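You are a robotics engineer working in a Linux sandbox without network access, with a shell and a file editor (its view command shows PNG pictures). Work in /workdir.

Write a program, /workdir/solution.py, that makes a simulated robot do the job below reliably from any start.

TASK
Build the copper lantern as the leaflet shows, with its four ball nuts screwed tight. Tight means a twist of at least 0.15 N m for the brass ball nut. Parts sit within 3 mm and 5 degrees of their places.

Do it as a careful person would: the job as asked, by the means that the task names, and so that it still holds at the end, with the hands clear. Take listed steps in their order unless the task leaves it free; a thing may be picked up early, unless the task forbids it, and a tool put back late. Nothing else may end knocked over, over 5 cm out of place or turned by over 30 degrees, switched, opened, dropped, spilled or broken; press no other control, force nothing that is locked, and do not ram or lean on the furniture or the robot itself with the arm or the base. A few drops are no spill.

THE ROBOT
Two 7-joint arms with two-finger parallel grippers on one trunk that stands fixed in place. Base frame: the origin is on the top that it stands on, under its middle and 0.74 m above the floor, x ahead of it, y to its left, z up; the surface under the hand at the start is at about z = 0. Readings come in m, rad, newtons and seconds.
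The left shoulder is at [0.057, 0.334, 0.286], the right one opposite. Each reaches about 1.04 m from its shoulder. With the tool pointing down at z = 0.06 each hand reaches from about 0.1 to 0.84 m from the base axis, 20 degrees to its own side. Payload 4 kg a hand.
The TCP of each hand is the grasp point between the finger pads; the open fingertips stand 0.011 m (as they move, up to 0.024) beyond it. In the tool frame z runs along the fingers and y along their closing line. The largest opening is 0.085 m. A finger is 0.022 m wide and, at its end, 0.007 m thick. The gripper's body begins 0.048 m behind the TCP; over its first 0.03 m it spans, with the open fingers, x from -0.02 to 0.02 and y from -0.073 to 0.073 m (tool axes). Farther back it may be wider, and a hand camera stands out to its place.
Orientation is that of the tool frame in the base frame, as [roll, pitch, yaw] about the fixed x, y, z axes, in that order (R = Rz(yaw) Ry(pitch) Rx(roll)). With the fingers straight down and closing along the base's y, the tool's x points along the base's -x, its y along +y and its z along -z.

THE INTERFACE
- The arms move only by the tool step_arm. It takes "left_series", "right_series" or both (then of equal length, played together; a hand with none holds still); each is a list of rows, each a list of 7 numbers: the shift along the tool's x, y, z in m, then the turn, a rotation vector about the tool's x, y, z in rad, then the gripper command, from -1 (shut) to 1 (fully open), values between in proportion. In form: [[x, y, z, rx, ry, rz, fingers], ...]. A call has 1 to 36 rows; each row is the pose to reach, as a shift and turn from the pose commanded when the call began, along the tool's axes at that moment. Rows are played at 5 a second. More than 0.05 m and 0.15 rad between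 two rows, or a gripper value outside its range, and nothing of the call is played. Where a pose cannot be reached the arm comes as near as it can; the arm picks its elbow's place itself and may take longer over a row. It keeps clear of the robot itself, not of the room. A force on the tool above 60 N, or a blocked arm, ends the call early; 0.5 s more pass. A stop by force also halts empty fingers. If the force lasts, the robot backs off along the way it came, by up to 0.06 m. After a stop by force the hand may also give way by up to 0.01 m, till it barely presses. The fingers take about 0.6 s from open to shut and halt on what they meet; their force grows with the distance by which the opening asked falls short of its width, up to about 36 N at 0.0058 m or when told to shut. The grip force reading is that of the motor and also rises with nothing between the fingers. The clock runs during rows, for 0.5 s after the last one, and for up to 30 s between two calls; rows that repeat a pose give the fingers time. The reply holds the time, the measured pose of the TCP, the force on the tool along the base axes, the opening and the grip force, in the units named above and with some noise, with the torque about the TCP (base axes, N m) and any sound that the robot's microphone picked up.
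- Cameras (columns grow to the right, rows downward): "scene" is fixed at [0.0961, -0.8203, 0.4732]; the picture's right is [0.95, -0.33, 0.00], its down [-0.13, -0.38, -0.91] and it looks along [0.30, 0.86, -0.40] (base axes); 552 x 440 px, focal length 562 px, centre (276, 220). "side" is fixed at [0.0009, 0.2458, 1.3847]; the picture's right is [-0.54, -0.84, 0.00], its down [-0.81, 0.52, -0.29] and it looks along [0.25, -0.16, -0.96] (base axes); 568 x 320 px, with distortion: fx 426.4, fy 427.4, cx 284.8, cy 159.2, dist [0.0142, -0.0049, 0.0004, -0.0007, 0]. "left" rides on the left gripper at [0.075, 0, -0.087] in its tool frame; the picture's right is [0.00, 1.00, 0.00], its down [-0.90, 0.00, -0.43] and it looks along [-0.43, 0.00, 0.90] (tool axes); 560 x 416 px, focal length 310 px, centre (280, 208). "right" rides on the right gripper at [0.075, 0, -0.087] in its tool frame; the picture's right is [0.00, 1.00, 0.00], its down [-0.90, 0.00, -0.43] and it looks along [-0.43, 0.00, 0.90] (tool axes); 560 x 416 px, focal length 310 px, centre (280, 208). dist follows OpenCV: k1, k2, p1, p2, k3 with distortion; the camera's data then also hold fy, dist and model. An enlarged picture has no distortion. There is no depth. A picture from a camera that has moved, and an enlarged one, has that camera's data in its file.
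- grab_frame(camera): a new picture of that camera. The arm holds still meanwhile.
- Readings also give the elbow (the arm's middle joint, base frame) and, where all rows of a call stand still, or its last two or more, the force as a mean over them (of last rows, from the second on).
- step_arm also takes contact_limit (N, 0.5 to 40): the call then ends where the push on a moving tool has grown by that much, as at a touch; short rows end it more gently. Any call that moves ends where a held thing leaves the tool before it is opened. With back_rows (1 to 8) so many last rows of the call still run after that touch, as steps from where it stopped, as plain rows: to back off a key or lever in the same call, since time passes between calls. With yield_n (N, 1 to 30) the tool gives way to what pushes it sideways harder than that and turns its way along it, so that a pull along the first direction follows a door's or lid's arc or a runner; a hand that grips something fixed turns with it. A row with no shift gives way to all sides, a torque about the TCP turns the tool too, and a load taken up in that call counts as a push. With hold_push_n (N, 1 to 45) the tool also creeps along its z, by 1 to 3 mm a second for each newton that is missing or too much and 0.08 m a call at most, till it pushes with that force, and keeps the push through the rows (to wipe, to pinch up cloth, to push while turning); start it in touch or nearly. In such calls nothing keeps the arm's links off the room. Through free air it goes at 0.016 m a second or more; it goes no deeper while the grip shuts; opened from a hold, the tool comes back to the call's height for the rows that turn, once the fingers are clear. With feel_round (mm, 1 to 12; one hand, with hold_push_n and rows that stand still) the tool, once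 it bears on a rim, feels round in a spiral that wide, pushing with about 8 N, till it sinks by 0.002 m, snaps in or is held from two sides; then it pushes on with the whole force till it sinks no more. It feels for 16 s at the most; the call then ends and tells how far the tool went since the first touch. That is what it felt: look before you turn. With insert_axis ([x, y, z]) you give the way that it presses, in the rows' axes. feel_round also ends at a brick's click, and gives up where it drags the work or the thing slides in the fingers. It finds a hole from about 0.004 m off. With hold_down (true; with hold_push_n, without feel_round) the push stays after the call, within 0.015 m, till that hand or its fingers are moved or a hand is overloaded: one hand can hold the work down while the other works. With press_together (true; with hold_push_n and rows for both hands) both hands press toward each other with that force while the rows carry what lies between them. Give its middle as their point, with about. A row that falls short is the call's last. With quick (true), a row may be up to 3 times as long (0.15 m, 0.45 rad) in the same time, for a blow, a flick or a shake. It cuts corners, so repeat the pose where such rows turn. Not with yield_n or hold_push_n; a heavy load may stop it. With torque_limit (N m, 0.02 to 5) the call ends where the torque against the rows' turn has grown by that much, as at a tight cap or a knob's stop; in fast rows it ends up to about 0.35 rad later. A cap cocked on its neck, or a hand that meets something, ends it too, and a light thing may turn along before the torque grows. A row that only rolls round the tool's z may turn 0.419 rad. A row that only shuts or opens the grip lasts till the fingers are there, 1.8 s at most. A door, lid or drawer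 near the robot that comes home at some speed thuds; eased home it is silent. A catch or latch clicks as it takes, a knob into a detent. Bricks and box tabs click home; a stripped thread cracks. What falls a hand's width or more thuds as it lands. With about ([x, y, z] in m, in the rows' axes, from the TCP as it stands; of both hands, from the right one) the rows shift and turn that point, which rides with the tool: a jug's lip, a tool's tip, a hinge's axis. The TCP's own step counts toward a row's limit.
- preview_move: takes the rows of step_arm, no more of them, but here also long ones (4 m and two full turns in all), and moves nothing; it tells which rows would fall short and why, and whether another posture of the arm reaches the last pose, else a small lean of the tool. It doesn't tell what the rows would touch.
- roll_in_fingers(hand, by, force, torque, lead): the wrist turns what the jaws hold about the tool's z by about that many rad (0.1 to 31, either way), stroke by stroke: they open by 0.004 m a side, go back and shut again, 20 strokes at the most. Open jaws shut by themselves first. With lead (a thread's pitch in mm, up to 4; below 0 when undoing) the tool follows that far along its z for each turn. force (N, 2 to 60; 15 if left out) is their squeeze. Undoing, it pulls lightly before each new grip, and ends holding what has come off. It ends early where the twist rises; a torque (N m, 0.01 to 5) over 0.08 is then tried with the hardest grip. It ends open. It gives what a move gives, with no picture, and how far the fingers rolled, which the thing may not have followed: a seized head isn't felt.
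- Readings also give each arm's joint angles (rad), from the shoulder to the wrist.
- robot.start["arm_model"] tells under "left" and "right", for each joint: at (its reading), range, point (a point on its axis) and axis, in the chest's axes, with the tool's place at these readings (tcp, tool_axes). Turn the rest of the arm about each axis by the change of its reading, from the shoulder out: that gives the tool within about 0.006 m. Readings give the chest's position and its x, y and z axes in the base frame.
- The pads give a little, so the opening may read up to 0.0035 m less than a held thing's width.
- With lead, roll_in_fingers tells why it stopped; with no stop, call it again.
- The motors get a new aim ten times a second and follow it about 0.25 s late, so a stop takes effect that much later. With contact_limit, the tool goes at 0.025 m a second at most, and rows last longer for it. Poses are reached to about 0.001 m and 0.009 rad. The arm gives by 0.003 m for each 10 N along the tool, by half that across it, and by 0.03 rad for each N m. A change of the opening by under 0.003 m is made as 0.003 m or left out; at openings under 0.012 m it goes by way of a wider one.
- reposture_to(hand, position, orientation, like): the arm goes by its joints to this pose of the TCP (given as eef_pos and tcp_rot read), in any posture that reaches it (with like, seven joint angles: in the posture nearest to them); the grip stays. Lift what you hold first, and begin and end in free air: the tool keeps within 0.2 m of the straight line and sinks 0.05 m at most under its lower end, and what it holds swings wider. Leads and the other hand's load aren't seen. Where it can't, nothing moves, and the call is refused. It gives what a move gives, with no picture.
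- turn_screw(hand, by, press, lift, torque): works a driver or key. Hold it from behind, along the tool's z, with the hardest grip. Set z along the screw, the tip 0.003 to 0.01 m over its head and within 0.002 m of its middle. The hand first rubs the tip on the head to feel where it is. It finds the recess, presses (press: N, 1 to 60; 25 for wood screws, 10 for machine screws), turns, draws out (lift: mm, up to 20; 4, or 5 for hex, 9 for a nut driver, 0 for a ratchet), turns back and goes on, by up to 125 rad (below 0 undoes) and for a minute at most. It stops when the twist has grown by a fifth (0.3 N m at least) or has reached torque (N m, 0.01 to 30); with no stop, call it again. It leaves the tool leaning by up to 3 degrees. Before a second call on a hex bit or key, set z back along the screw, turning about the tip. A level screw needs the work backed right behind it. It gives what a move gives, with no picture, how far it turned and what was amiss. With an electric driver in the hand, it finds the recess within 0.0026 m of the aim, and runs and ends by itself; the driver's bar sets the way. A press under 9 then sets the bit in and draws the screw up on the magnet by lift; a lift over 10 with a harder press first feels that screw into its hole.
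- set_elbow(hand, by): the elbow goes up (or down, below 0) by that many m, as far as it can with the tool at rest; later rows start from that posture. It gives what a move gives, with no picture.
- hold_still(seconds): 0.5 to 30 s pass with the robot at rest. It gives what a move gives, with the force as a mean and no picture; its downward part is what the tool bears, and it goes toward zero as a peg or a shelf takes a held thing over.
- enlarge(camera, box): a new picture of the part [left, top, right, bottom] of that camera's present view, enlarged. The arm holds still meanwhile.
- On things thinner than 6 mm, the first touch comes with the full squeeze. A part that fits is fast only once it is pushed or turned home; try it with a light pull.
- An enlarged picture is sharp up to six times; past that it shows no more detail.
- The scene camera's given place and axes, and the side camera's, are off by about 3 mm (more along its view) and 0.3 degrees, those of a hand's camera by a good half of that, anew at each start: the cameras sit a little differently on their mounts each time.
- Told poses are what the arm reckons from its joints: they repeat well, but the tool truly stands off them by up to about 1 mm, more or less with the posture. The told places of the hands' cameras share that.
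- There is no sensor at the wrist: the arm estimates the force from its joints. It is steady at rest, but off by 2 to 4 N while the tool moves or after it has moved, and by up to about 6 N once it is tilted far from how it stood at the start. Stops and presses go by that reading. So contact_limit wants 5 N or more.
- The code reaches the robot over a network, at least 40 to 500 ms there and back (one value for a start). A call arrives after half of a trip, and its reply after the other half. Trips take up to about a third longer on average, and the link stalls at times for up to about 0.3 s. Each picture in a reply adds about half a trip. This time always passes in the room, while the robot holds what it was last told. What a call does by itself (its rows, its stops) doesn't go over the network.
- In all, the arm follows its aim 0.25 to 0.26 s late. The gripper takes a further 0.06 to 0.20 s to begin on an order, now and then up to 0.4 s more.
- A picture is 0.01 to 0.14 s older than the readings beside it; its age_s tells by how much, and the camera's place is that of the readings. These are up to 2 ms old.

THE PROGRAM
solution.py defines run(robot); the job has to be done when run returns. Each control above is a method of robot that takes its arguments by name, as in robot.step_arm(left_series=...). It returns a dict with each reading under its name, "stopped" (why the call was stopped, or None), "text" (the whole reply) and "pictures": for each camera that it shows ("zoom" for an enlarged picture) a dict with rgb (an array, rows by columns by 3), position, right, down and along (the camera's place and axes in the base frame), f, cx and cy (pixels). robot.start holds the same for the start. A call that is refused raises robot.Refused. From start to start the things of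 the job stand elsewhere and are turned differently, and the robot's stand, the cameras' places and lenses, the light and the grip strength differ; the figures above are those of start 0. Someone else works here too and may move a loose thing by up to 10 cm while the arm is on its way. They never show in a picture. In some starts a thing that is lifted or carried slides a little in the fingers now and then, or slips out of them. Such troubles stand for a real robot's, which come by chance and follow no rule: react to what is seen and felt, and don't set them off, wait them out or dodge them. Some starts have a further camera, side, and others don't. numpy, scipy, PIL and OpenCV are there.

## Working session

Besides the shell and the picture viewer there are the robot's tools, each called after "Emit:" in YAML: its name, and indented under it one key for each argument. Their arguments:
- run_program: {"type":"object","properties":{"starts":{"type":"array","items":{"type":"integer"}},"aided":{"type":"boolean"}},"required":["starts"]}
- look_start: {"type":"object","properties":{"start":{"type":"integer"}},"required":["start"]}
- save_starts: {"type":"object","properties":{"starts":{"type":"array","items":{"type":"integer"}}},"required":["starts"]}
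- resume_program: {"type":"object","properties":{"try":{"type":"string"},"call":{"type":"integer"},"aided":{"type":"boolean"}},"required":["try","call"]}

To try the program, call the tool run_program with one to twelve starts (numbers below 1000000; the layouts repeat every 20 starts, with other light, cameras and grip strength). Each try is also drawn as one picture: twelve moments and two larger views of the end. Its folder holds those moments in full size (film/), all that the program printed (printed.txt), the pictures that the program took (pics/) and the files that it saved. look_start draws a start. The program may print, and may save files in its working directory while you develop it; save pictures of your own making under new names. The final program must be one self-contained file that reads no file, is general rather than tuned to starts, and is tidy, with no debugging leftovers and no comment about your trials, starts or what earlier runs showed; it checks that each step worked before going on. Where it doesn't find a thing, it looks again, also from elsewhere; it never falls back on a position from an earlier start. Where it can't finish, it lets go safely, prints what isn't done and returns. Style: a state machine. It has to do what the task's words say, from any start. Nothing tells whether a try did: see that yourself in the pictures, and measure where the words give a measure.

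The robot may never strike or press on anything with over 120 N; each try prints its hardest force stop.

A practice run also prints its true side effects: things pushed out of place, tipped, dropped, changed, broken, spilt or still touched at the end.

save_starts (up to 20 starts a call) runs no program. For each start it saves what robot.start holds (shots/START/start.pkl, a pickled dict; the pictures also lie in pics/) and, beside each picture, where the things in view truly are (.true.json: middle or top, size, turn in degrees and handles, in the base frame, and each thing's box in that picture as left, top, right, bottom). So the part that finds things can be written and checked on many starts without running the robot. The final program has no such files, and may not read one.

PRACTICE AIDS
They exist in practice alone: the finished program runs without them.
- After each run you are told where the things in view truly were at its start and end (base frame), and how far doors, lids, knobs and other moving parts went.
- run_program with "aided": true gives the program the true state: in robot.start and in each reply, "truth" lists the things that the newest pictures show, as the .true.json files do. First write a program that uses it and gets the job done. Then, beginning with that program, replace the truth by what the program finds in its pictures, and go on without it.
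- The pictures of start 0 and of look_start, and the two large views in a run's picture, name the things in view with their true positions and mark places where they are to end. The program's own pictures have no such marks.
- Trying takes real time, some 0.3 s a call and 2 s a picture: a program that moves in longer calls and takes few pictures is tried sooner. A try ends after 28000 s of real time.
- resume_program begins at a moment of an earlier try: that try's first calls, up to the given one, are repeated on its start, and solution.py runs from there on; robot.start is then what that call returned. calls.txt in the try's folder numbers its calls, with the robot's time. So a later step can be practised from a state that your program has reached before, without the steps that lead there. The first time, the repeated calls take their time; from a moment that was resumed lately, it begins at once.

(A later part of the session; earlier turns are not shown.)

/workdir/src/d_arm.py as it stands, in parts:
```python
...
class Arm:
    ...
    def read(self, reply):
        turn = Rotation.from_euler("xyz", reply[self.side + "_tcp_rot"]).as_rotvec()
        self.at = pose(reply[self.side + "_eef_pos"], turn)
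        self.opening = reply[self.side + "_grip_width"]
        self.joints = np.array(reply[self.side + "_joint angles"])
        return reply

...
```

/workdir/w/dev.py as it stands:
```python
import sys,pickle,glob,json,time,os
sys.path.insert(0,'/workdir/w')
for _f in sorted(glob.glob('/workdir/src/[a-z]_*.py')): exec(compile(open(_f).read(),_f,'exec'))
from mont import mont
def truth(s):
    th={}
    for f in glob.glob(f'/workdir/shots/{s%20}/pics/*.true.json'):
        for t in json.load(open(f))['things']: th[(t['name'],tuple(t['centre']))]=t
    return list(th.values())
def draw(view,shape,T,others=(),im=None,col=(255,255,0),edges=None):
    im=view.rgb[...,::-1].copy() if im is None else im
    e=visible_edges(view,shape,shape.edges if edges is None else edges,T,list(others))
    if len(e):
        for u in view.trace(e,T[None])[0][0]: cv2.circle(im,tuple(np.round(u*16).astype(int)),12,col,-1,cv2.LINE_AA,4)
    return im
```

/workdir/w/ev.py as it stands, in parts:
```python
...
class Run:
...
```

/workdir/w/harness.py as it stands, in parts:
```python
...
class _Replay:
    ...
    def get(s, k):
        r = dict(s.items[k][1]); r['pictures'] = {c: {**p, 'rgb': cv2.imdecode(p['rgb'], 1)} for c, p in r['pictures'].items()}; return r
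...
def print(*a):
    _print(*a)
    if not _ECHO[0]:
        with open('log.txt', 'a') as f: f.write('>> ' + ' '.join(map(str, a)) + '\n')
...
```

```bash
cd /workdir; cat src/f_machine.py
```

```text
# ---------------------------------------------------------------- the state machine

class State(enum.Enum):
    SURVEY = enum.auto()
    CHOOSE = enum.auto()
    APPROACH = enum.auto()
    GRASP = enum.auto()
    CARRY = enum.auto()
    ALIGN = enum.auto()
    INSERT = enum.auto()
    SCREW = enum.auto()
    RELEASE = enum.auto()
    CHECK = enum.auto()
    PUT_BACK = enum.auto()
    RECOVER = enum.auto()
    INSPECT = enum.auto()
    GIVE_UP = enum.auto()
    DONE = enum.auto()


SURVEY_ROWS = {"left": (0.39, 0.22, 0.05, -0.12), "right": (-0.56, -0.39, -0.22, -0.05, 0.12)}
HOVER = 6 * MM
CONFIRMED = 0.55            # least share of a thing's edges that a close picture has to bear out
TIGHT = 0.3                 # N m; twice what the leaflet asks, as the wrist's reading is rough
LONGEST_THREAD = 70         # rad
MOST_TROUBLES = 6           # in a row, with no part fitted between them


def level(T):
    return upright(*T[:3, 3], yaw_of(T))


class Builder:
    """Each state is a method that returns the next state."""

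    def __init__(self, robot):
        self.robot = robot
        self.arms = [Arm(robot, "left"), Arm(robot, "right")]
        self.world = World()
        self.calibrated = self.stale = False
        self.job = self.plan = None
        self.held = None            # the part's pose in the tool frame, while one is held
        self.surveys = self.troubles = self.misses = 0

    # ------------------------------------------------------------ looking

    def make_way_for(self, arm):
        for other in self.arms:
            if other is not arm:
                other.park()

    def survey_views(self):
        """Pictures of the whole table; each survey takes them from other places."""
        views, aside = [], (0, 0.04, -0.04)[self.surveys % 3]
        for arm in self.arms:
            self.make_way_for(arm)
            arm.asked = WIDEST
            for k, y in enumerate(SURVEY_ROWS[arm.side]):
                x = (0.42, 0.25)[(k + (arm.side == "left") + self.surveys) % 2]
                arm.swing(tool_pose((x, y + aside + arm.sign * 0.075, 0.38), -arm.sign * np.pi / 2))
                views.append(arm.look())
        self.surveys += 1
        return views

    def calibrate_cameras(self):
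        base = self.world.base
        for arm in reversed(self.arms):
            self.make_way_for(arm)
            way = base.T[:2, 3] - arm.shoulder[:2]
            x, y = arm.shoulder[:2] + unit(way) * np.clip(norm(way), 0.2, 0.64)
            views = []
            for twist in (-2.2, -0.75, 0.75, 2.2):
                arm.swing(tool_pose((x, y, 0.215), np.arctan2(way[1], way[0]) + arm.sign * twist))
                views.append(arm.look(base.corners))
            base.T = calibrate(arm.lens, views, base.T)
        self.calibrated = True

    def sight_part(self, span, turn):
        """Finds the wanted part within `span` of where it was seen; returns the view."""
        arm, thing = self.plan.arm, self.plan.thing
        view = arm.look(thing.corners, span + 3 * MM)
        spans = (span, span, 0, 0, 0, turn if thing.shape.period else 0)
        match = locate(thing.shape, level(thing.T), [view], spans, resting_doubt(thing.shape),
                       self.world.bodies(but=[thing]), step=span / 7)
        if match.share < CONFIRMED or match.count < 20:
            self.world.mistaken.append(thing)
            raise Trouble(f"the {thing.shape.name} is not where it was")
        thing.T = match.T
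        return view

    def sight_lantern(self, span, doubt):
        """Finds the lantern within `span` of where it was seen, if enough of it shows."""
        arm, world = self.plan.arm, self.world
        lantern, others = world.lantern(), world.bodies(but=[world.base] + world.fitted())
        view = arm.look(apply(world.base.T, lantern.corners), span)
        match = locate(lantern, world.base.T, [view], (span, span, 0, 0, 0, span / 0.1),
                       [doubt, doubt, 0.7 * MM, 0.003, 0.003, doubt / 0.1], others, step=1.2 * MM)
        if match.count < 60:
            return
        if match.share < FOUND:
            self.stale = True
            raise Trouble("the lantern is not where it was")
        world.move_base(match.T)

    def sight_held(self):
        """Finds how the part now sits in the fingers."""
        arm, thing, shape = self.plan.arm, self.plan.thing, self.job.shape
        if not self.holding():
            raise Trouble(f"the {shape.name} is no longer between the fingers")
        view = arm.look(apply(arm.at @ self.held, shape.corners), 8 * MM)
        spin = {ROOF: 0.05, FRAME: 0.01, PANE: 0.005}.get(shape, 1e-6)
        start = view.tool @ self.held
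        match = fit(shape, start, [view], [0.6 * MM, 0.3 * MM, 0.4 * MM, 0.005, 0.01, spin], pivot=view.tool,
                    reach=1.2 * MM)
        slid = locate(shape, start @ pose((0, 0, -3 * MM)), [view], (5 * MM, 0, 8 * MM, 0, 0.15, 0),
                      [5 * MM, 0.3 * MM, 8 * MM, 0.005, 0.1, spin], pivot=view.tool)
        if slid.share > match.share + 0.08 and slid.count > 0.85 * match.count:
            match = slid
        if match.share < CONFIRMED:
            raise Trouble(f"the {shape.name} does not show in the fingers")
        self.held, thing.T = inv(view.tool) @ match.T, match.T

    def sight_placed(self):
        """Finds the part that was let go, at its goal or close to it."""
        arm, thing, goal = self.plan.arm, self.plan.thing, self.goal()
        view, others = arm.look(apply(goal, thing.shape.corners), 8 * MM), self.world.bodies(but=[thing])
        spin = 0.05 if thing.shape.period else 1e-6
        match = locate(thing.shape, goal, [view], (2 * MM, 2 * MM, 0, 0, 0, 0),
                       [2 * MM, 2 * MM, 0.7 * MM, 0.02 if thing.shape is PANE else 0.01, 0.01, spin], others)
        astray = locate(thing.shape, raised(goal, 5 * MM), [view], (7 * MM, 7 * MM, 7 * MM, 0, 0, 0),
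                        [8 * MM, 8 * MM, 8 * MM, 0.05, 0.05, spin], others, step=1.4 * MM)
        if astray.share > match.share + 0.15:
            match = astray
        if match.share < FOUND:
            raise Trouble(f"the {thing.shape.name} does not show where it was put")
        return match.T

    # ------------------------------------------------------------ handling

    def holding(self):
        return self.held is not None and self.plan.arm.opening > self.job.squeeze + 1.2 * MM

    def grip_pose(self):
        T, grip = self.plan.thing.T, self.plan.grip
        tool = level(T) @ grip
        tool[:2, 3] = (T @ grip)[:2, 3]
        return tool

    def grip_held(self):
        """The part's pose in the fingers that have just shut; the pads centre and square it."""
        offset = inv(self.plan.arm.at) @ self.grip_pose()
        return pose(offset[:3, 3] * (1, 0, 1), turn_of(offset) * (0, 1, 0)) @ inv(self.plan.grip)

    def goal(self):
        """Where the held part's foot has to go."""
        plan = self.plan
        if plan.seat is None:
            return plan.goal
        seat = level(self.world.base.T) @ plan.seat
        return seat @ upright(yaw=min(self.job.turns, key=lambda a: abs(wrap(yaw_of(seat) + a - yaw_of(plan.goal)))))

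    def entry(self):
        """How far above its goal the held part can first touch."""
        if self.plan.seat is not None:
            return self.job.entry
        return 0.03 if self.job.shape in ROWS else 0

    def bring_foot_to(self, foot, guarded=False):
        """Moves the held part, and makes up for what the arm stays short."""
        arm = self.plan.arm
        tool = foot @ inv(self.held)
        if not guarded:
            arm.slide(tool)
        elif arm.feel(straight(arm.aim, tool, 0.005), 10):
            raise Trouble(f"the {self.job.shape.name} met something on its way down")
        for _ in range(2):
            short = (foot - arm.at @ self.held)[:3, 3] * (1, 1, 0)
            if norm(short) > 0.4 * MM:
                arm.nudge(0.8 * short)
        self.plan.thing.T = arm.at @ self.held

    def withdraw(self):
        """Opens the fingers and takes them clear of the part and all around it."""
        arm = self.plan.arm
        arm.grip(max(self.job.straddle, arm.asked))
        self.held = None
        arm.rise_to(max(CLEAR_HEIGHT, self.plan.thing.corners[:, 2].max()) + 0.038)

    # ------------------------------------------------------------ states

    def survey(self):
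        """Finds the base and all loose parts from above."""
        if not self.surveys:
            for arm in self.arms:
                arm.rise_to(0.38)
            for arm in sorted(self.arms, key=lambda arm: -arm.sign * arm.at[1, 3]):
                arm.unwind()
        views = self.survey_views()
        if self.calibrated:
            self.world.find_lantern(views)
        else:
            self.world.find_base(views)
            self.calibrate_cameras()
        self.world.find_parts(views)
        self.world.map_room(views)
        self.stale = False
        return State.CHOOSE

    def choose(self):
        """Takes the leaflet's next step and picks a part, an arm and a grip for it."""
        self.plan, self.misses = None, 0
        self.job = next((job for job in LEAFLET if self.world.free_seats(job)), None)
        if self.job is None:
            return State.INSPECT
        if not self.world.loose(self.job.shape):
            raise Trouble(f"no {self.job.shape.name} was found")
        for plan in Planner(self.world, self.arms, self.job).all_plans()[:12]:
            self.make_way_for(plan.arm)
            above_part, above_goal = overhead(plan.thing.T, plan.grip), overhead(plan.goal, plan.grip)
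            if plan.arm.can_follow([above_part, plan.thing.T @ plan.grip, above_part,
                                    viewpoint(plan.goal, plan.grip), above_goal, plan.goal @ plan.grip]):
                self.plan = plan
                return State.APPROACH
        raise Trouble(f"neither arm can move the {self.job.shape.name}")

    def approach(self):
        """Checks the part from above and lowers the open fingers round it."""
        arm, thing, grip = self.plan.arm, self.plan.thing, self.plan.grip
        arm.asked = self.job.straddle
        arm.swing(overhead(level(thing.T), grip))
        self.sight_part(9 * MM, 0.09)
        tool = self.grip_pose()
        arm.follow(straight(arm.aim, raised(tool, arm.aim[2, 3] - tool[2, 3])))
        if arm.feel(straight(arm.aim, tool, 0.005), 9):
            raise Trouble(f"the hand met something on its way to the {thing.shape.name}")
        return State.GRASP

    def grasp(self):
        """Centres the fingers on the part and shuts them."""
        arm, thing = self.plan.arm, self.plan.thing
        view = self.sight_part(4 * MM, 0.04)
        miss = (self.grip_pose() - view.tool)[:3, 3]
        if norm(miss) > 0.6 * MM:
            arm.nudge(miss)
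        arm.grip(self.job.squeeze)
        if abs(arm.opening - self.job.width + 1 * MM) > 3 * MM:
            raise Trouble(f"the fingers did not take the {thing.shape.name}")
        self.held, self.plan.origin = self.grip_held(), level(thing.T)
        return State.CARRY

    def carry(self):
        """Lifts the part and takes it over its goal."""
        arm, grip = self.plan.arm, self.plan.grip
        arm.rise_to(overhead(self.plan.goal, grip)[2, 3])
        arm.swing(viewpoint(self.goal(), grip))
        return State.ALIGN

    def align(self):
        """Lines the part up over its goal: first from travelling height, then from just above."""
        seated = self.plan.seat is not None
        self.sight_held()
        if seated:
            self.sight_lantern(7 * MM, 10 * MM)
        goal, height = self.goal(), self.entry() + HOVER
        self.bring_foot_to(raised(goal, CLEAR_HEIGHT - goal[2, 3]))
        self.bring_foot_to(raised(goal, height), guarded=True)
        if seated and CLEAR_HEIGHT - goal[2, 3] - height > 0.06:
            self.sight_lantern(1.2 * MM, 0.7 * MM)
            self.bring_foot_to(raised(self.goal(), height))
        return State.INSERT

    def insert(self):
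        """Lowers the part until it bears, and checks that this is at its seat."""
        arm, name = self.plan.arm, self.job.shape.name
        on_thread = self.job.shape is NUT and self.plan.seat is not None
        bottom = self.goal()[2, 3] + (THREAD if on_thread else 0)
        drop = (arm.at @ self.held)[2, 3] - bottom
        entered = min(HOVER + 4 * MM, drop)
        marks = [raised(arm.aim, -depth) for depth in (0, entered, max(drop - 4 * MM, entered), drop + 8 * MM)]
        path = [T for a, b, stride in zip(marks, marks[1:], (1 * MM, 5 * MM, 1 * MM)) for T in straight(a, b, stride)]
        touched = arm.feel(path, 8)
        self.plan.thing.T = arm.at @ self.held
        left = self.plan.thing.T[2, 3] - bottom
        _log(f"  touched {touched} at {left / MM:.1f} mm")
        if not touched:
            raise Trouble(f"the {name} found nothing to stand on")
        if self.plan.seat is None:
            return State.RELEASE
        if left > np.clip(self.entry() / 2, 3 * MM, 5 * MM):
            raise Trouble(f"the {name} stopped {left / MM:.0f} mm above its seat")
        self.sight_lantern(2.4 * MM, 1 * MM)
        return State.SCREW if on_thread else State.RELEASE

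    def screw(self):
        """Runs the nut down until the twist has reached the tightening torque twice in a row."""
        arm, rolled, stops = self.plan.arm, 0.0, 0
        self.held = None
        while stops < 2:
            if rolled > LONGEST_THREAD:
                raise Trouble("the ball nut does not come tight")
            turned, tight = arm.roll(2.0 if stops else 31.0, TIGHT)
            rolled, stops = rolled + max(turned, 1.0), (stops + 1) * tight
        return State.RELEASE

    def release(self):
        """Lets go and rises clear."""
        self.plan.thing.T = self.goal()
        self.withdraw()
        return State.CHECK

    def check(self):
        """Looks whether the part stands where it was put; if not, it counts as loose again."""
        arm, thing, world = self.plan.arm, self.plan.thing, self.world
        arm.slide(arm.aim)
        if self.plan.seat is None:
            thing.stagings += 1
            return State.SURVEY if self.stale else State.CHOOSE
        self.sight_lantern(6 * MM, 5 * MM)
        goal, thing.T = self.goal(), self.sight_placed()
        miss = norm(apply(thing.T, thing.shape.middle) - apply(goal, thing.shape.middle))
        _log("  off", (apply(thing.T, thing.shape.middle) - apply(goal, thing.shape.middle)) / MM, tilt_of(thing.T))
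        if miss > 3 * MM or tilt_of(thing.T) > np.radians(5):
            print(f"CHECK: the {thing.shape.name} sits {miss / MM:.0f} mm off its place")
            self.troubles += 1
            return State.CHOOSE if self.troubles <= MOST_TROUBLES else State.GIVE_UP
        thing.seat, self.troubles = self.plan.seat, 0
        world.move_base(world.base.T)
        return State.CHOOSE

    def put_back(self):
        """Returns the held part to where it was taken from."""
        self.plan.seat, self.plan.goal = None, self.plan.origin
        return State.CARRY

    def recover(self):
        """Tries again with the part that is still held, or else takes stock anew."""
        if self.troubles > MOST_TROUBLES:
            return State.GIVE_UP
        if self.holding():
            self.misses += 1
            return State.PUT_BACK if self.stale or self.misses > 2 else State.CARRY
        if self.plan:
            self.withdraw()
        self.plan = None
        return State.SURVEY

    def inspect(self):
        """Looks at the finished lantern and takes both hands away."""
        for arm in self.arms:
            arm.park()
        print("The lantern is built.")
        return State.DONE

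    def give_up(self):
        """Sets down what is held, takes the hands away and tells what is not done."""
        for job in LEAFLET:
            if self.world.free_seats(job):
                print(f"Not done: {len(self.world.free_seats(job))} x {job.shape.name}")
        if self.holding():
            arm = self.plan.arm
            arm.rise_to(overhead(self.plan.origin, self.plan.grip)[2, 3])
            arm.swing(overhead(self.plan.origin, self.plan.grip))
            arm.feel(straight(arm.aim, raised(self.plan.origin, -5 * MM) @ inv(self.held), 0.004), 8)
        if self.plan:
            self.withdraw()
        for arm in self.arms:
            arm.park()
        return State.DONE

    def step(self, state):
        try:
            return getattr(self, state.name.lower())()
        except (Trouble, self.robot.Refused) as trouble:
            print(f"{state.name}: {trouble}")
            self.troubles += 1
            return State.DONE if state is State.GIVE_UP else State.RECOVER


def run(robot):
    builder, state = Builder(robot), State.SURVEY
    while state is not State.DONE:
        state = builder.step(state)
```

```bash
cd /workdir; cat w/harness.py w/ev.py w/t_hold.py w/lg.py w/pic.py w/t_ov.py
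```

```text
# ================= dev harness (never part of the final program)
import pickle as _pk, os as _os, time as _time, traceback as _tb, glob as _glob
np.set_printoptions(precision=2, suppress=True, linewidth=200)
_LOG = []
def _log(*a):
    _LOG.append(' '.join(map(str, a)))
    if _ECHO[0]: print(_LOG[-1])
    else:
        with open('log.txt', 'a') as f: f.write(_LOG[-1] + '\n')
_ECHO = [False]
_SHARED = {k: v for k, v in globals().items() if isinstance(v, Shape)}
_SHARED.update({'job%d' % i: j for i, j in enumerate(LEAFLET)})
class _P(_pk.Pickler):
    def persistent_id(s, o):
        if isinstance(o, (_Rec, _Replay)): return 'robot'
        if isinstance(o, (Shape, Job)):
            for k, v in _SHARED.items():
                if v is o: return k
        if isinstance(o, State): return 'state:' + o.name
        if isinstance(o, type) and o.__name__ in globals() and globals()[o.__name__] is o: return 'class:' + o.__name__
class _U(_pk.Unpickler):
    def persistent_load(s, k):
        if k.startswith('class:'): return globals()[k[6:]]
        return s.robot if k == 'robot' else State[k[6:]] if k.startswith('state:') else _SHARED[k]
def _load(path, robot):
    u = _U(open(path, 'rb')); u.robot = robot; return u.load()
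class _Rec:
    def __init__(s, robot, n=0): s.r, s.n, s.start, s.Refused, s.clock = robot, n, robot.start, robot.Refused, 0; s.save(robot.start, 'start', {})
    def save(s, r, name, kw):
        r = dict(r); r['pictures'] = {k: {**p, 'rgb': cv2.imencode('.png', p['rgb'])[1]} for k, p in (r.get('pictures') or {}).items()}
        with open('rec.pkl', 'ab') as f: _pk.dump((s.n, name, r), f)
    def __getattr__(s, name):
        def call(**kw):
            s.n += 1
            try: r = getattr(s.r, name)(**kw)
            except s.Refused as e:
                _log('  #%d REFUSED %s %s' % (s.n, name, e)); s.save({'refused': str(e)}, name, kw); raise
            s.clock = r.get('clock', s.clock); s.save(r, name, kw)
            if name in ('roll_in_fingers', 'preview_move') or r.get('stopped') or 'sound' in r['text'] or 'heard' in r['text']:
                t = [l for l in r['text'].split('\n') if not l.startswith(('left_', 'right_', 'chest', 'clock', 'left joints', 'right joints'))]
                if t != ['every row is in reach']: _log('  #%d %s: %s' % (s.n, name, ' | '.join(t).replace('; the commanded pose now lies on the row\'s line, as far along as the tool got', '')[:420]))
            return r
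        return call
class _Replay:
    class Refused(Exception): pass
    def __init__(s, folder, n=None):
        s.items = {}; f = open(folder + '/rec.pkl', 'rb'); s.clock = 0
        try:
            while True: k, name, r = _pk.load(f); s.items[k] = (name, r)
        except EOFError: pass
        s.n = min(s.items) if n is None else n; s.start = s.get(min(s.items))
    def get(s, k):
        r = dict(s.items[k][1]); r['pictures'] = {c: {**p, 'rgb': cv2.imdecode(p['rgb'], 1)} for c, p in r['pictures'].items()}; return r
    def __getattr__(s, name):
        def call(**kw):
            k = s.n + 1
            while k in s.items and s.items[k][0] != name and s.items[k][0] in ('step_arm', 'preview_move'): k += 1
            if k not in s.items: raise KeyboardInterrupt('end of record')
            if s.items[k][0] != name: return s.get(max(j for j in s.items if j <= s.n and s.items[j][0] == name))
            s.n = k; r = s.get(k); s.clock = r.get('clock', s.clock)
            if 'refused' in r: raise s.Refused(r['refused'])
            return r
        return call
_DEPTH = [0]; _ROBOT = [None]; _FITS = []
def _watch(fn, quiet=False):
    def g(*a, **k):
        _DEPTH[0] += 1
        try: m = fn(*a, **k)
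        finally: _DEPTH[0] -= 1
        if not _DEPTH[0] and not quiet:
            shape, start, views = a[:3]; A = views[0].tool[:3, :3]
            _log('  #%d %s %s %.2f/%d d' % (_ROBOT[0].n, fn.__name__, shape.name, m.share, m.count), A.T @ (m.T - start)[:3, 3] * 1e3, A.T @ start[:3, :3] @ turn_of(inv(start) @ m.T) * 1e3)
            if _ECHO[0]: _FITS.append((_ROBOT[0].n, shape, start, views, m, a, k))
        return m
    return g
fit, locate, detect = _watch(fit), _watch(locate), _watch(detect, True)
def _drive(builder, state, robot, save=True, until=None):
    _ROBOT[0] = robot
    while state is not State.DONE:
        if save:
            _os.makedirs('ck', exist_ok=True); room = builder.world.room
            if room is not None: builder.world.room = room.astype(np.float16) if state is State.CHOOSE else None
            _P(open('ck/%04d_%s.pkl' % (robot.n, state.name), 'wb')).dump((builder, state)); builder.world.room = room
        p = builder.plan
        _log('#%d t=%.0f %s' % (robot.n, robot.clock, state.name), *([builder.job.shape.name, p.arm.side, 'cost %.1f lean %.0f' % (p.cost, np.degrees(lean_of(p.grip))), 'staging' * (p.seat is None), p.thing.T[:3, 3] * 1e3] if state is State.APPROACH else []))
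        if until and until(builder, state): return state
        state = builder.step(state)
    return state
def _restore(folder, call, robot):
    files = sorted(_glob.glob(folder + '/ck/%04d_*.pkl' % call), key=_os.path.getmtime); builder, state = _load(files[-1], robot)
    if builder.world.room is None:
        fs = [f for f in sorted(_glob.glob(folder + '/ck/*_CHOOSE.pkl')) if int(_os.path.basename(f)[:4]) <= call]
        if fs: builder.world.room = _load(fs[-1], robot)[0].world.room
    for k, v in dict(stale=False, surveys=1, misses=0).items(): builder.__dict__.setdefault(k, v)
    return builder, state
_print = print
def print(*a):
    _print(*a)
    if not _ECHO[0]:
        with open('log.txt', 'a') as f: f.write('>> ' + ' '.join(map(str, a)) + '\n')
def run(robot):
    resume = globals().get('_RESUME')
    rec = _Rec(robot, resume[1] if resume else 0)
    builder, state = _restore('/workdir/runs/' + resume[0], resume[1], rec) if resume else (Builder(rec), State.SURVEY)
    try:
        if '_experiment' in globals(): _ROBOT[0] = rec; return _experiment(builder, state, rec)
        _drive(builder, state, rec)
    except Exception:
        _log(_tb.format_exc()); raise
exec(open('t_ov.py').read().split("\nif __name__")[0])
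import io,contextlib
NAMES={HOLDER:'holder',TEA_LIGHT:'light',POST:'post',PANE:'pane',FRAME:'frame',NUT:'nut',ROOF:'roof',BASE:'base'}
quiet=lambda:contextlib.redirect_stdout(io.StringIO())
class Run:
    def __init__(s,run):
        s.run=run; s.folder='/workdir/runs/'+run; s.R=_Replay(s.folder,0); _ROBOT[0]=s.R; s.err=None
        s.cks=[(int(os.path.basename(f)[:4]),os.path.basename(f)[5:-4],f) for f in sorted(glob.glob(s.folder+'/ck/*.pkl'),key=lambda f:(os.path.basename(f)[:4],os.path.getmtime(f)))]
        if run[:3]=='012':
            f='/workdir/w/cal_%s.pkl'%run
            if not os.path.exists(f):
                b=Builder(s.R); b.world.find_parts=b.world.map_room=lambda v:None
                with quiet(): b.survey()
                pickle.dump(([a.lens.error for a in b.arms],b.world.base.T),open(f,'wb')); del _FITS[:]
            s.err,T=pickle.load(open(f,'rb')); old=_load([f for n,st,f in s.cks if st=='CHOOSE'][0],s.R)[0].world.base.T; s.shift=(T-old)[:3,3]
    def load(s,n,f):
        s.R.n=n; _ROBOT[0]=s.R; b,st=_load(f,s.R); del _FITS[:]
        if s.err is not None:
            for a,e in zip(b.arms,s.err): a.lens.error=e
            for t in b.world.things: t.T=shifted(t.T,s.shift)
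        return b
    def truth(s,k,shape,near):
        ts=[t for t in s.R.items[k][1].get('truth') or [] if t['name'].endswith(NAMES[shape])]
        return min(ts,key=lambda t:norm(np.array(t['centre'])-near),default=None)
    def holds(s):
        """(call, builder at ALIGN with held from a fresh grasp estimate)"""
        for i,(n,st,f) in enumerate(s.cks):
            if st=='GRASP' and [c[1] for c in s.cks[i+1:i+3]]==['CARRY','ALIGN']:
                b=s.load(n,f)
                if b.plan.thing.T[2,3]>.013: continue
                with quiet():
                    try: b.sight_part(.004,.04)
                    except Trouble: continue
                share=_FITS[0][4].share
                b.plan.arm.read(s.R.items[s.cks[i+1][0]][1]); held=b.grip_held()
                b=s.load(*s.cks[i+2][::2]); b.held=held; yield s.cks[i+2][0],b,share
exec(open('ev.py').read())
from collections import defaultdict
S=defaultdict(list); rng=np.random.default_rng(0)
only=sys.argv[1].split(',') if len(sys.argv)>1 and sys.argv[1]!='all' else None
for run in sys.argv[2:] or ['012_start%d'%s for s in range(8)]:
    r=Run(run)
    for n,b,share in r.holds():
        sh=b.job.shape
        if only and NAMES[sh] not in only: continue
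        h0=b.held.copy(); del _FITS[:]
        with quiet():
            try: b.sight_held()
            except Trouble as e: pass
        h1=b.held.copy(); d=np.r_[(h1-h0)[:3,3],turn_of(h1@inv(h0))]*1e3; sh0=[f[4].share for f in _FITS]
        errs=[]
        for k in range(2):
            mv=np.array([rng.uniform(-3,3),0,rng.uniform(2,10)])*MM; b.held=inv(pose(mv,(0,rng.uniform(-.05,.05),0)))@h1; r.R.n=n
            with quiet():
                try: b.sight_held()
                except Trouble: pass
            errs.append((b.held-h1)[[0,2],3]*1e3)
        bad=[e for e in errs if abs(e[0])>.7 or abs(e[1])>2]
        S[NAMES[sh]].append([share,max(sh0),len(bad),*d])
        if abs(d[0])>1 or abs(d[2])>1.5 or max(sh0)<.7 or bad: print(run[4:],n,NAMES[sh],'%.2f'%share,np.array(sh0),d,*bad)
for k,v in S.items():
    v=np.array(v); print(k,len(v),'grasp share',np.percentile(v[:,0],[0,10,50]),'held',np.percentile(v[:,1],[0,10,50]),'bad',v[:,2].sum(),'median',np.median(v[:,3:],0),'mad',1.48*np.median(np.abs(v[:,3:]-np.median(v[:,3:],0)),0))
"""lg.py run first last: compact log with the truth of moved things"""
import sys,re,pickle,numpy as np
run,a,b=sys.argv[1],int(sys.argv[2]),int(sys.argv[3]); pat=sys.argv[4] if len(sys.argv)>4 else None
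tr={}; f=open('/workdir/runs/'+run+'/rec.pkl','rb'); last={}
try:
    while True:
        k,name,r=pickle.load(f)
        if r.get('truth') and r['pictures']: tr[k]=r['truth']
except EOFError: pass
known=[]; news={}
for k in sorted(tr):
    things=tr[k] if isinstance(tr[k],list) else tr[k].get('things',[])
    for t in things:
        c=np.array(t['centre'])*1e3; key=np.r_[c,t.get('tilt',0)]
        if not any(n==t['name'] and np.abs(key-q).max()<1.5 for n,q in known):
            known.append((t['name'],key))
            if k>40: news.setdefault(k,[]).append('%s(%d,%d,%d y%d t%d)'%(t['name'].split()[-1],*np.round(c),t.get('yaw',0),t.get('tilt',0)))
n=0; out=[]
for l in open('/workdir/runs/'+run+'/log.txt'):
    m=re.match(r'\s*#(\d+)',l)
    if m: n=int(m.group(1))
    if not a<=n<=b: continue
    l=re.sub(r' +',' ',l.rstrip()).replace('[ ','[').replace(' ]',']').replace('locate ','l ').replace('step_arm: stopped in ','').replace('the force on the tool changed by as much as was asked','touch').replace('the twist at the wrist rose to the torque asked for','TORQUE')
    l=re.sub(r'(\d+\.\d)\d(?=[ \]])',r'\1',l) if ' d ' not in l else l.split(' d ')[0]+' '+re.sub(r'(\d+\.\d)\d*',r'\1',l.split(' d ')[1].split('] [')[0])+'] ['+re.sub(r'\.\d*','',l.split('] [')[1])
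    if m and n in news and ('l ' in l or 'fit' in l): l+='  TRUE '+' '.join(news.pop(n))
    if pat is None or re.search(pat,l): out.append(l[:260])
print('\n'.join(out))
import cv2,numpy as np,pickle,sys
from mont import mont
def pics(run):
    out={}; f=open('/workdir/runs/'+run+'/rec.pkl','rb')
    try:
        while True:
            k,name,r=pickle.load(f)
            for c,p in r['pictures'].items(): out[k]=p['rgb']
    except EOFError: return out
def get(P,spec):
    a=[int(x) for x in spec.split(',')]; im=cv2.imdecode(P[a[0]],1)[...,::-1].copy()
    if len(a)>1: x,y,w=a[1:]; im=cv2.resize(im[y:y+int(w*416/560),x:x+w],(560,416),interpolation=cv2.INTER_CUBIC)
    cv2.putText(im,spec,(3,14),0,.5,(0,255,255),1); return im
if __name__=='__main__':
    P=pics(sys.argv[1]); ims=[get(P,s) for s in sys.argv[3:]]; mont(ims,cols=min(len(ims),3 if float(sys.argv[2])>.75 else 4),scale=float(sys.argv[2]))
exec(open('rp.py').read().split("if __name__")[0])
# overlays straight from checkpoints: run, then state-checkpoint numbers
def one(run,n):
    folder='/workdir/runs/'+run; R=_Replay(folder,n); b,st=_restore(folder,n,R); k=len(_FITS)
    try: _drive(b,st,R,False,lambda b,s,first=[1]:not (first and first.pop()))
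    except KeyboardInterrupt: pass
    return _FITS[k:]
if __name__=='__main__':
    ims=[]
    for spec in sys.argv[2:]:
        n,*idx=spec.split(':'); F=one(sys.argv[1],int(n)); ims+=[overlay(F[int(i)]) for i in idx or [0]]
    mont(ims,cols=min(3,len(ims)),scale=.85)
```

View /workdir/start0/pics/000_scene.png

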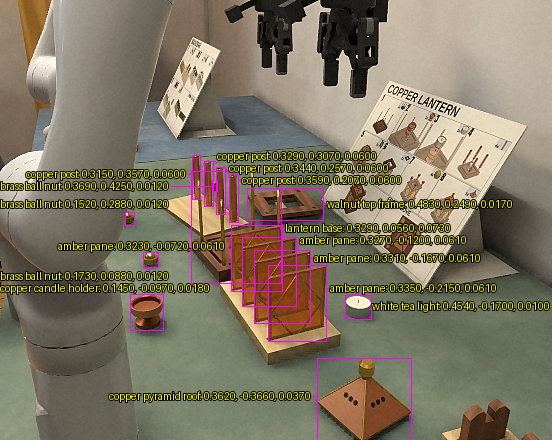

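```bash
cd /workdir; for s in 0 2 5; do ls -l --time-style=full-iso runs/012_start$s/ck | awk '{print $7,$9}' | sed -n '2p;$p'; ls -l --time-style=full-iso runs/012_start$s | awk '{print $5,$7,$9}'; done; du -sh runs; df -h . | tail -1; cat w/t_slide.py; cat w/rp.py
```

```text
18:06:01.601838470 0000_SURVEY.pkl
18:46:52.247150960 0543_RECOVER.pkl
  
11361 00:00:00.000000000 calls.txt
4096 18:46:52.247150960 ck
4096 18:48:20.009614280 film
1414536 00:00:00.000000000 film.png
21796 18:46:58.873611315 log.txt
12288 18:46:24.695125682 pics
601 18:46:58.873611315 printed.txt
49379663 18:46:58.871943995 rec.pkl
77427 18:06:00.633908857 solution.py
18:06:04.785521620 0000_SURVEY.pkl
18:29:46.788384222 0469_RECOVER.pkl
  
9886 00:00:00.000000000 calls.txt
4096 18:29:46.788384222 ck
4096 18:30:53.377576027 film
1380203 00:00:00.000000000 film.png
18125 18:29:46.789528112 log.txt
12288 18:29:27.959911544 pics
527 18:29:46.789517262 printed.txt
49237828 18:30:19.827122813 rec.pkl
77427 18:06:03.745692342 solution.py
18:05:29.205673881 0000_SURVEY.pkl
19:28:03.044937469 0570_INSPECT.pkl
  
12126 00:00:00.000000000 calls.txt
4096 19:28:03.043860969 ck
4096 19:29:25.481704391 film
1363861 00:00:00.000000000 film.png
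23333 19:28:08.583589779 log.txt
12288 19:28:02.926546036 pics
139 19:28:08.583589779 printed.txt
57379759 19:28:08.583589779 rec.pkl
77427 18:05:28.281917676 solution.py
1.2G	runs
/dev/vda        252G  2.6G   79G   4% /
exec(open('t_ov.py').read().split("\nif __name__")[0])
NAMES={HOLDER:'holder',TEA_LIGHT:'light',POST:'post',PANE:'pane',FRAME:'frame',NUT:'nut',ROOF:'roof'}
for run in sys.argv[1:]:
    folder='/workdir/runs/'+run; R=_Replay(folder,0); out=[]
    for f in sorted(glob.glob(folder+'/ck/*_ALIGN.pkl')):
        n=int(os.path.basename(f)[:4]); b,s=_load(f,R); arm=b.plan.arm; sh=b.job.shape
        r=R.items.get(n+1,(0,{}))[1]
        if not r.get('truth'): continue
        want=apply(arm.at@inv(b.plan.grip),UP*{NUT:.0115,TEA_LIGHT:.0095}.get(sh,sh.height/2))
        ts=[t for t in r['truth'] if t['name'].endswith(NAMES[sh])]
        if not ts: continue
        t=min(ts,key=lambda t:norm(np.array(t['centre'])-want)); d=arm.at[:3,:3].T@(np.array(t['centre'])-want)*1e3
        if norm(d)>2.2 or t['tilt']>1: out.append('#%d %s (%.0f,%.0f,%.0f) t%d'%(n,NAMES[sh],*d,t['tilt']))
    g=[]
    for k in (3,5,20,22):
        ks=[j for j in sorted(R.items) if R.items[j][0]=='enlarge']; im=R.get(ks[{3:0,5:1,20:5,22:6}[k]])['pictures']['zoom']['rgb']; sm=cv2.GaussianBlur(im.astype(np.float32),(0,0),.8); p=(sm[:-3]+(sm[1:-2]+sm[2:-1])/2+sm[3:])/3; g.append(np.percentile(norm(p[:,1:]-p[:,:-1]),35))
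    print(run,'grain',np.array(g),'|',' '.join(out))
"""replay: rp.py run ck_call last_call [calls to draw...]"""
exec(open('/workdir/w/dev.py').read())
exec(compile(open('/workdir/w/harness.py').read(),'harness','exec')); _ECHO[0]=True
def replay(run,first,last):
    folder='/workdir/runs/'+run; R=_Replay(folder,first)
    if first: b,st=_restore(folder,first,R)
    else: b,st=Builder(R),State.SURVEY
    try: _drive(b,st,R,False,lambda b,s:R.n>=last)
    except KeyboardInterrupt: pass
    return b
def overlay(f):
    n,shape,start,views,m,a,k=f; others=a[5] if len(a)>5 else k.get('others',())
    v=views[0]; e=visible_edges(v,shape,k.get('edges',shape.edges),m.T,list(others) if not isinstance(others,np.ndarray) else [])
    im=cv2.cvtColor(v.rgb,cv2.COLOR_RGB2BGR).copy()
    if len(e):
        px,nr,pts=v.trace(e,m.T[None]); sc=v.f/pts[0,:,2]; miss,hit=v.nearest_edges(px[0],nr[0],max(.5e-3*np.median(sc),2))
        for u,ok in zip(px[0],(hit>.5)&(np.abs(miss)<2.2*(.3+1e-4*sc))): cv2.circle(im,tuple(np.round(u*16).astype(int)),14,(255,255,0) if ok else (255,0,255),-1,cv2.LINE_AA,4)
    cv2.putText(im,'%d %s %.2f'%(n,shape.name,m.share),(3,14),0,.5,(0,255,255),1); return im
if __name__=='__main__':
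    a=sys.argv; b=replay(a[1],int(a[2]),int(a[3])); want=[int(x) for x in a[4:]]
    ims=[overlay(f) for f in _FITS if f[0] in want]
    if ims: mont(ims,cols=min(3,len(ims)))
```

```bash
cd /workdir/w; python3 t_slide.py 012_start0 012_start1 012_start2 012_start3 012_start4 012_start5 012_start6 012_start7 2>&1 | tail -30
```

```text
012_start0 grain [0.6  0.66 0.84 0.86] | #308 pane (-3,-0,2) t0 #394 pane (-0,-0,-4) t0 #511 nut (1,-1,1) t22 #515 nut (2,-0,3) t17 #522 nut (1,-0,5) t16 #529 nut (1,0,6) t15 #537 nut (1,-0,7) t14
012_start1 grain [0.49 0.49 0.98 1.05] | #290 pane (3,0,-3) t0 #304 pane (3,-0,-3) t0 #316 pane (4,0,-3) t0 #321 pane (3,0,-3) t3
012_start2 grain [0.88 0.92 0.67 0.68] | #260 pane (0,1,6) t0 #285 pane (-3,1,2) t0 #309 pane (1,-0,-4) t0 #422 pane (-4,0,1) t0 #428 pane (-3,0,1) t0 #436 pane (-3,-0,2) t0 #442 pane (-3,-0,1) t0 #463 pane (-3,-0,2) t0
012_start3 grain [0.51 0.45 0.53 0.62] | #68 holder (-2,0,6) t1 #292 pane (1,0,-1) t2 #300 pane (2,0,-1) t6 #303 pane (2,1,-2) t5 #370 pane (1,-0,8) t0 #426 nut (-38,48,174) t0 #490 nut (3,0,0) t0
012_start4 grain [0.95 1.01 0.57 0.57] | #522 nut (-89,51,39) t0 #603 nut (1,0,-0) t2 #628 nut (1,-0,-1) t3
012_start5 grain [0.95 1.   0.68 0.7 ] | #348 pane (-3,0,1) t0 #465 nut (-72,70,40) t0
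012_start6 grain [1.   1.01 1.01 1.09] | 
012_start7 grain [0.58 0.59 0.53 0.56] | #249 pane (-2,-0,2) t0
```

```bash
cd /workdir/w; python3 - <<'E'
exec(open('ev.py').read())
r=Run('012_start5')
k=[k for k in sorted(r.R.items) if r.R.items[k][1].get('truth') and k>480][0]
for t in r.R.items[k][1]['truth']: print(t)
print(r.R.items[k][1].keys())
E
tail -32 ../runs/012_start5/log.txt | cut -c1-200
```

```text
{'name': 'lantern base', 'centre': [0.197, -0.074, 0.073], 'size': [0.136, 0.136, 0.145], 'yaw': -107.0, 'tilt': 0, 'foot_top_z': [0.0, 0.145]}
{'name': 'copper candle holder', 'centre': [0.197, -0.074, 0.038], 'size': [0.047, 0.047, 0.036], 'yaw': 73.0, 'tilt': 0, 'foot_top_z': [0.02, 0.056]}
{'name': 'white tea light', 'centre': [0.196, -0.074, 0.057], 'size': [0.038, 0.038, 0.019], 'yaw': -79.0, 'tilt': 0, 'foot_top_z': [0.047, 0.066]}
{'name': 'copper post', 'centre': [0.132, -0.108, 0.076], 'size': [0.015, 0.015, 0.1], 'yaw': -105.0, 'tilt': 0, 'foot_top_z': [0.026, 0.126]}
{'name': 'amber pane', 'centre': [0.212, -0.027, 0.069], 'size': [0.084, 0.005, 0.11], 'yaw': -17.0, 'tilt': 3, 'foot_top_z': [0.014, 0.124]}
{'name': 'copper post', 'centre': [0.163, -0.009, 0.076], 'size': [0.015, 0.015, 0.1], 'yaw': -105.0, 'tilt': 0, 'foot_top_z': [0.026, 0.126]}
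{'name': 'amber pane', 'centre': [0.148, -0.059, 0.069], 'size': [0.084, 0.005, 0.11], 'yaw': 73.0, 'tilt': 0, 'foot_top_z': [0.014, 0.124]}
{'name': 'copper post', 'centre': [0.262, -0.039, 0.076], 'size': [0.015, 0.015, 0.1], 'yaw': -102.0, 'tilt': 0, 'foot_top_z': [0.026, 0.126]}
{'name': 'amber pane', 'centre': [0.247, -0.09, 0.069], 'size': [0.084, 0.005, 0.11], 'yaw': 73.0, 'tilt': 0, 'foot_top_z': [0.014, 0.124]}
{'name': 'copper post', 'centre': [0.231, -0.139, 0.076], 'size': [0.015, 0.015, 0.1], 'yaw': -104.0, 'tilt': 0, 'foot_top_z': [0.026, 0.126]}
{'name': 'amber pane', 'centre': [0.182, -0.123, 0.069], 'size': [0.084, 0.005, 0.11], 'yaw': -17.0, 'tilt': 0, 'foot_top_z': [0.014, 0.124]}
{'name': 'walnut top frame', 'centre': [0.197, -0.074, 0.131], 'size': [0.132, 0.132, 0.01], 'yaw': -107.0, 'tilt': 0, 'foot_top_z': [0.126, 0.136]}
{'name': 'copper pyramid roof', 'centre': [0.481, -0.247, 0.037], 'size': [0.078, 0.078, 0.073], 'yaw': 170.0, 'tilt': 0, 'foot_top_z': [0.0, 0.073]}
{'name': 'brass ball nut', 'centre': [0.132, -0.108, 0.148], 'size': [0.026, 0.026, 0.023], 'yaw': 9.0, 'tilt': 0, 'foot_top_z': [0.136, 0.159]}
{'name': 'brass ball nut', 'centre': [0.163, -0.009, 0.148], 'size': [0.026, 0.026, 0.023], 'yaw': -165.0, 'tilt': 0, 'foot_top_z': [0.136, 0.159]}
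{'name': 'brass ball nut', 'centre': [0.522, -0.014, 0.012], 'size': [0.026, 0.026, 0.023], 'yaw': -84.0, 'tilt': 0, 'foot_top_z': [0.0, 0.023]}
dict_keys(['stopped', 'text', 'clock', 'left_eef_pos', 'left_tcp_rot', 'left_ft_force', 'left_mean force', 'left_torque', 'left_grip_width', 'left_grasp_force', 'left_joint angles', 'left_elbow', 'right_eef_pos', 'right_tcp_rot', 'right_ft_force', 'right_mean force', 'right_torque', 'right_grip_width', 'right_grasp_force', 'right_joint angles', 'right_elbow', "left joints allow a turn about the tool's z of", 'chest position', 'chest axes', 'truth', 'pictures'])
  #522 locate roof 0.03/102 d [-0.91 -2.26  0.  ] [  0.02  -0.05 -37.7 ]
>> GRASP: the roof is not where it was
#522 t=2182 RECOVER
#524 t=2186 SURVEY
  #546 fit lantern 0.75/1947 d [-1.14 -0.34 -0.32] [ 1.26 -0.58 -1.46]
  #546 fit lantern 0.78/1914 d [ 0.03  0.1  -0.16] [ 0.4  -0.1   1.63]
  #546 fit lantern 0.78/1914 d [ 0.03  0.1  -0.16] [ 0.4  -0.1   1.63]
  #546 fit lantern 0.78/1914 d [ 0.03  0.11 -0.16] [ 0.4  -0.1   1.62]
  #546 fit lantern 0.78/1914 d [ 0.03  0.11 -0.16] [ 0.38 -0.12  1.56]
#546 t=2229 CHOOSE
#547 t=2229 APPROACH roof right cost 0.0 lean 0  [ 552.6  -217.25    0.67]
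  #549 locate roof 0.95/158 d [ 0.42 -0.25 -1.35] [  0.85  -2.83 -13.72]
#552 t=2250 GRASP
  #553 locate roof 0.87/117 d [-0.07  0.08  1.  ] [ 2.18 -1.57 -0.62]
#555 t=2254 CARRY
#557 t=2261 ALIGN
  #558 fit roof 0.83/100 d [-0.44 -0.23  0.18] [ 5.04 -4.85  0.61]
  #558 locate roof 0.96/98 d [-0.42 -0.09 -4.62] [  2.08 -23.55   0.26]
  #559 locate lantern 0.84/377 d [-0.17  0.64 -0.3 ] [ 1.14  0.37 -1.97]
#563 t=2269 INSERT
  #564 step_arm: stopped in row 17 (right hand): the force on the tool changed by as much as was asked
  touched True at -0.3 mm
  #565 locate lantern 0.84/319 d [-0.05 -0.09 -0.25] [ 0.52  0.1  -0.7 ]
#565 t=2274 RELEASE
#567 t=2277 CHECK
  #569 locate lantern 0.89/370 d [ 0.21 -0.31  0.15] [0.22 0.11 0.68]
  #570 locate roof 0.96/149 d [-0.46 -0.31 -0.07] [ -0.83 -10.81  -2.65]
  #570 locate roof 0.98/149 d [-0.9  -0.48  5.2 ] [  0.69 -13.    -0.56]
  off [-0.32 -0.14  0.06] 0.010860949954575597
#570 t=2279 CHOOSE
#570 t=2279 INSPECT
>> The lantern is built.
```

View /workdir/runs/012_start5/film.png

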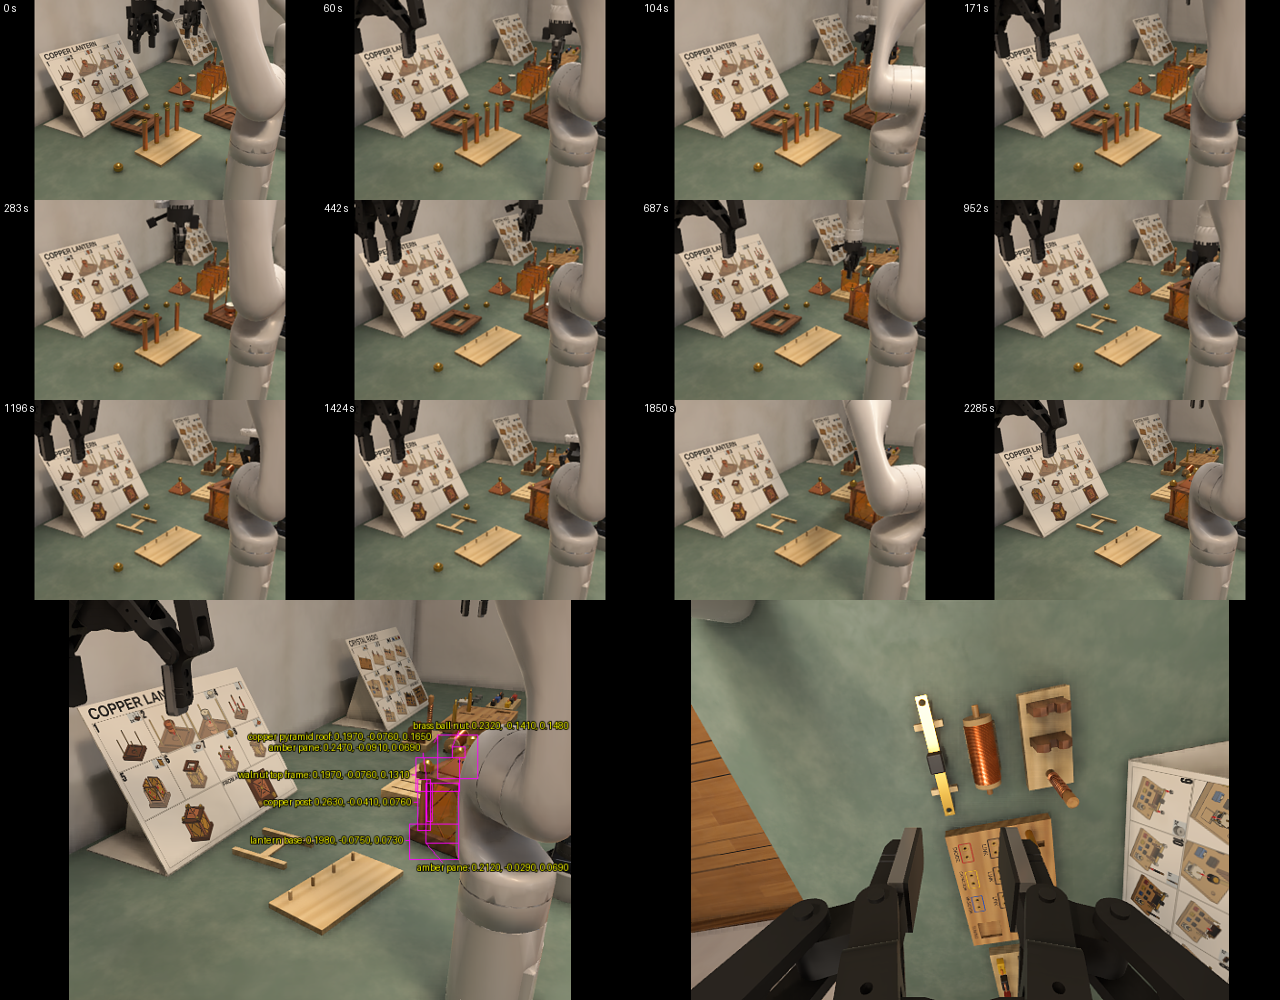

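```bash
cd /workdir/w; cat > t_seat.py <<'E'
"""true offsets of seated parts over time"""
import sys,pickle,numpy as np
from collections import defaultdict
def load(run):
    f=open('/workdir/runs/'+run+'/rec.pkl','rb'); tr={}
    try:
        while True:
            k,name,r=pickle.load(f)
            if r.get('truth') and r['pictures']: tr[k]=r['truth']
    except EOFError: return tr
kind=sys.argv[1]
for run in sys.argv[2:]:
    tr=load(run); H=defaultdict(list)
    for k in sorted(tr):
        b=[t for t in tr[k] if t['name']=='lantern base']
        if not b: continue
        b=b[0]; a=np.radians(b['yaw']); R=np.array([[np.cos(a),np.sin(a)],[-np.sin(a),np.cos(a)]])
        for t in tr[k]:
            if not t['name'].endswith(kind): continue
            p=R@(np.array(t['centre'][:2])-b['centre'][:2])*1e3
            if np.abs(p).max()>62 or t['foot_top_z'][0]>{'pane':.016,'post':.028,'nut':.138,'frame':.128}.get(kind,1): continue
            s=np.round(p/52); d=p-52*s
            if kind=='pane': d=np.array([d@s,d@[s[1],-s[0]]])
            H[tuple(s)].append((k,t['tilt'],*d))
    for s,h in H.items():
        out=[]; i=0
        while i<len(h):
            j=i
            while j<len(h) and h[j][1]==h[i][1]: j+=1
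            m=np.mean([x[2:] for x in h[i:j]],0); out.append('#%d t%d (%.1f %.1f)x%d'%(h[i][0],h[i][1],*m,j-i)); i=j
        print(run[4:],np.array(s,int),' '.join(out[:9]))
E
python3 t_seat.py pane 012_start{0,1,2,3,4,5,7}
```

```text
start0 [-1  0] #228 t0 (0.3 0.3)x77
start0 [1 0] #290 t0 (-0.4 -0.1)x47
start0 [0 1] #318 t1 (0.7 -1.7)x1 #322 t0 (0.5 -0.6)x49
start0 [ 0 -1] #376 t1 (-0.5 0.2)x1 #380 t3 (2.6 -0.4)x4 #406 t0 (-0.4 -0.7)x26 #523 t19 (0.4 -1.5)x1 #530 t18 (1.3 -0.9)x2
start1 [1 0] #272 t0 (-0.7 -1.0)x1 #276 t3 (2.4 -0.2)x4
start2 [1 0] #269 t0 (0.0 0.1)x57
start2 [-1  0] #293 t0 (-1.0 -0.9)x1 #297 t3 (2.0 -0.9)x4 #367 t0 (-1.0 -0.9)x1 #371 t3 (2.6 -1.0)x24
start2 [0 1] #321 t1 (-1.0 0.1)x1 #325 t2 (-2.0 0.1)x22 #390 t3 (-2.9 0.1)x18
start3 [-1  0] #242 t0 (0.0 0.0)x133
start3 [0 1] #270 t0 (0.0 0.1)x125
start3 [1 0] #354 t1 (1.0 0.1)x1 #358 t0 (0.0 -0.4)x98
start3 [ 0 -1] #381 t0 (0.0 -0.0)x91
start4 [1 0] #219 t0 (-0.8 -0.6)x109
start4 [-1  0] #250 t0 (0.1 -0.1)x101
start4 [0 1] #282 t0 (0.1 -1.0)x93
start4 [ 0 -1] #354 t0 (-0.3 -0.2)x71
start5 [-1  0] #216 t0 (-0.1 -1.2)x1 #220 t3 (-3.3 -0.8)x98
start5 [1 0] #242 t0 (0.1 0.1)x91
start5 [0 1] #269 t0 (-0.6 0.3)x83
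start5 [ 0 -1] #330 t1 (1.2 -0.6)x1 #334 t0 (0.2 -0.3)x4 #360 t1 (1.4 0.4)x1 #364 t0 (0.2 -0.3)x55
start7 [ 0 -1] #231 t0 (-0.4 0.4)x41
start7 [0 1] #262 t0 (-0.1 -0.8)x5 #304 t3 (2.7 -1.1)x22
```

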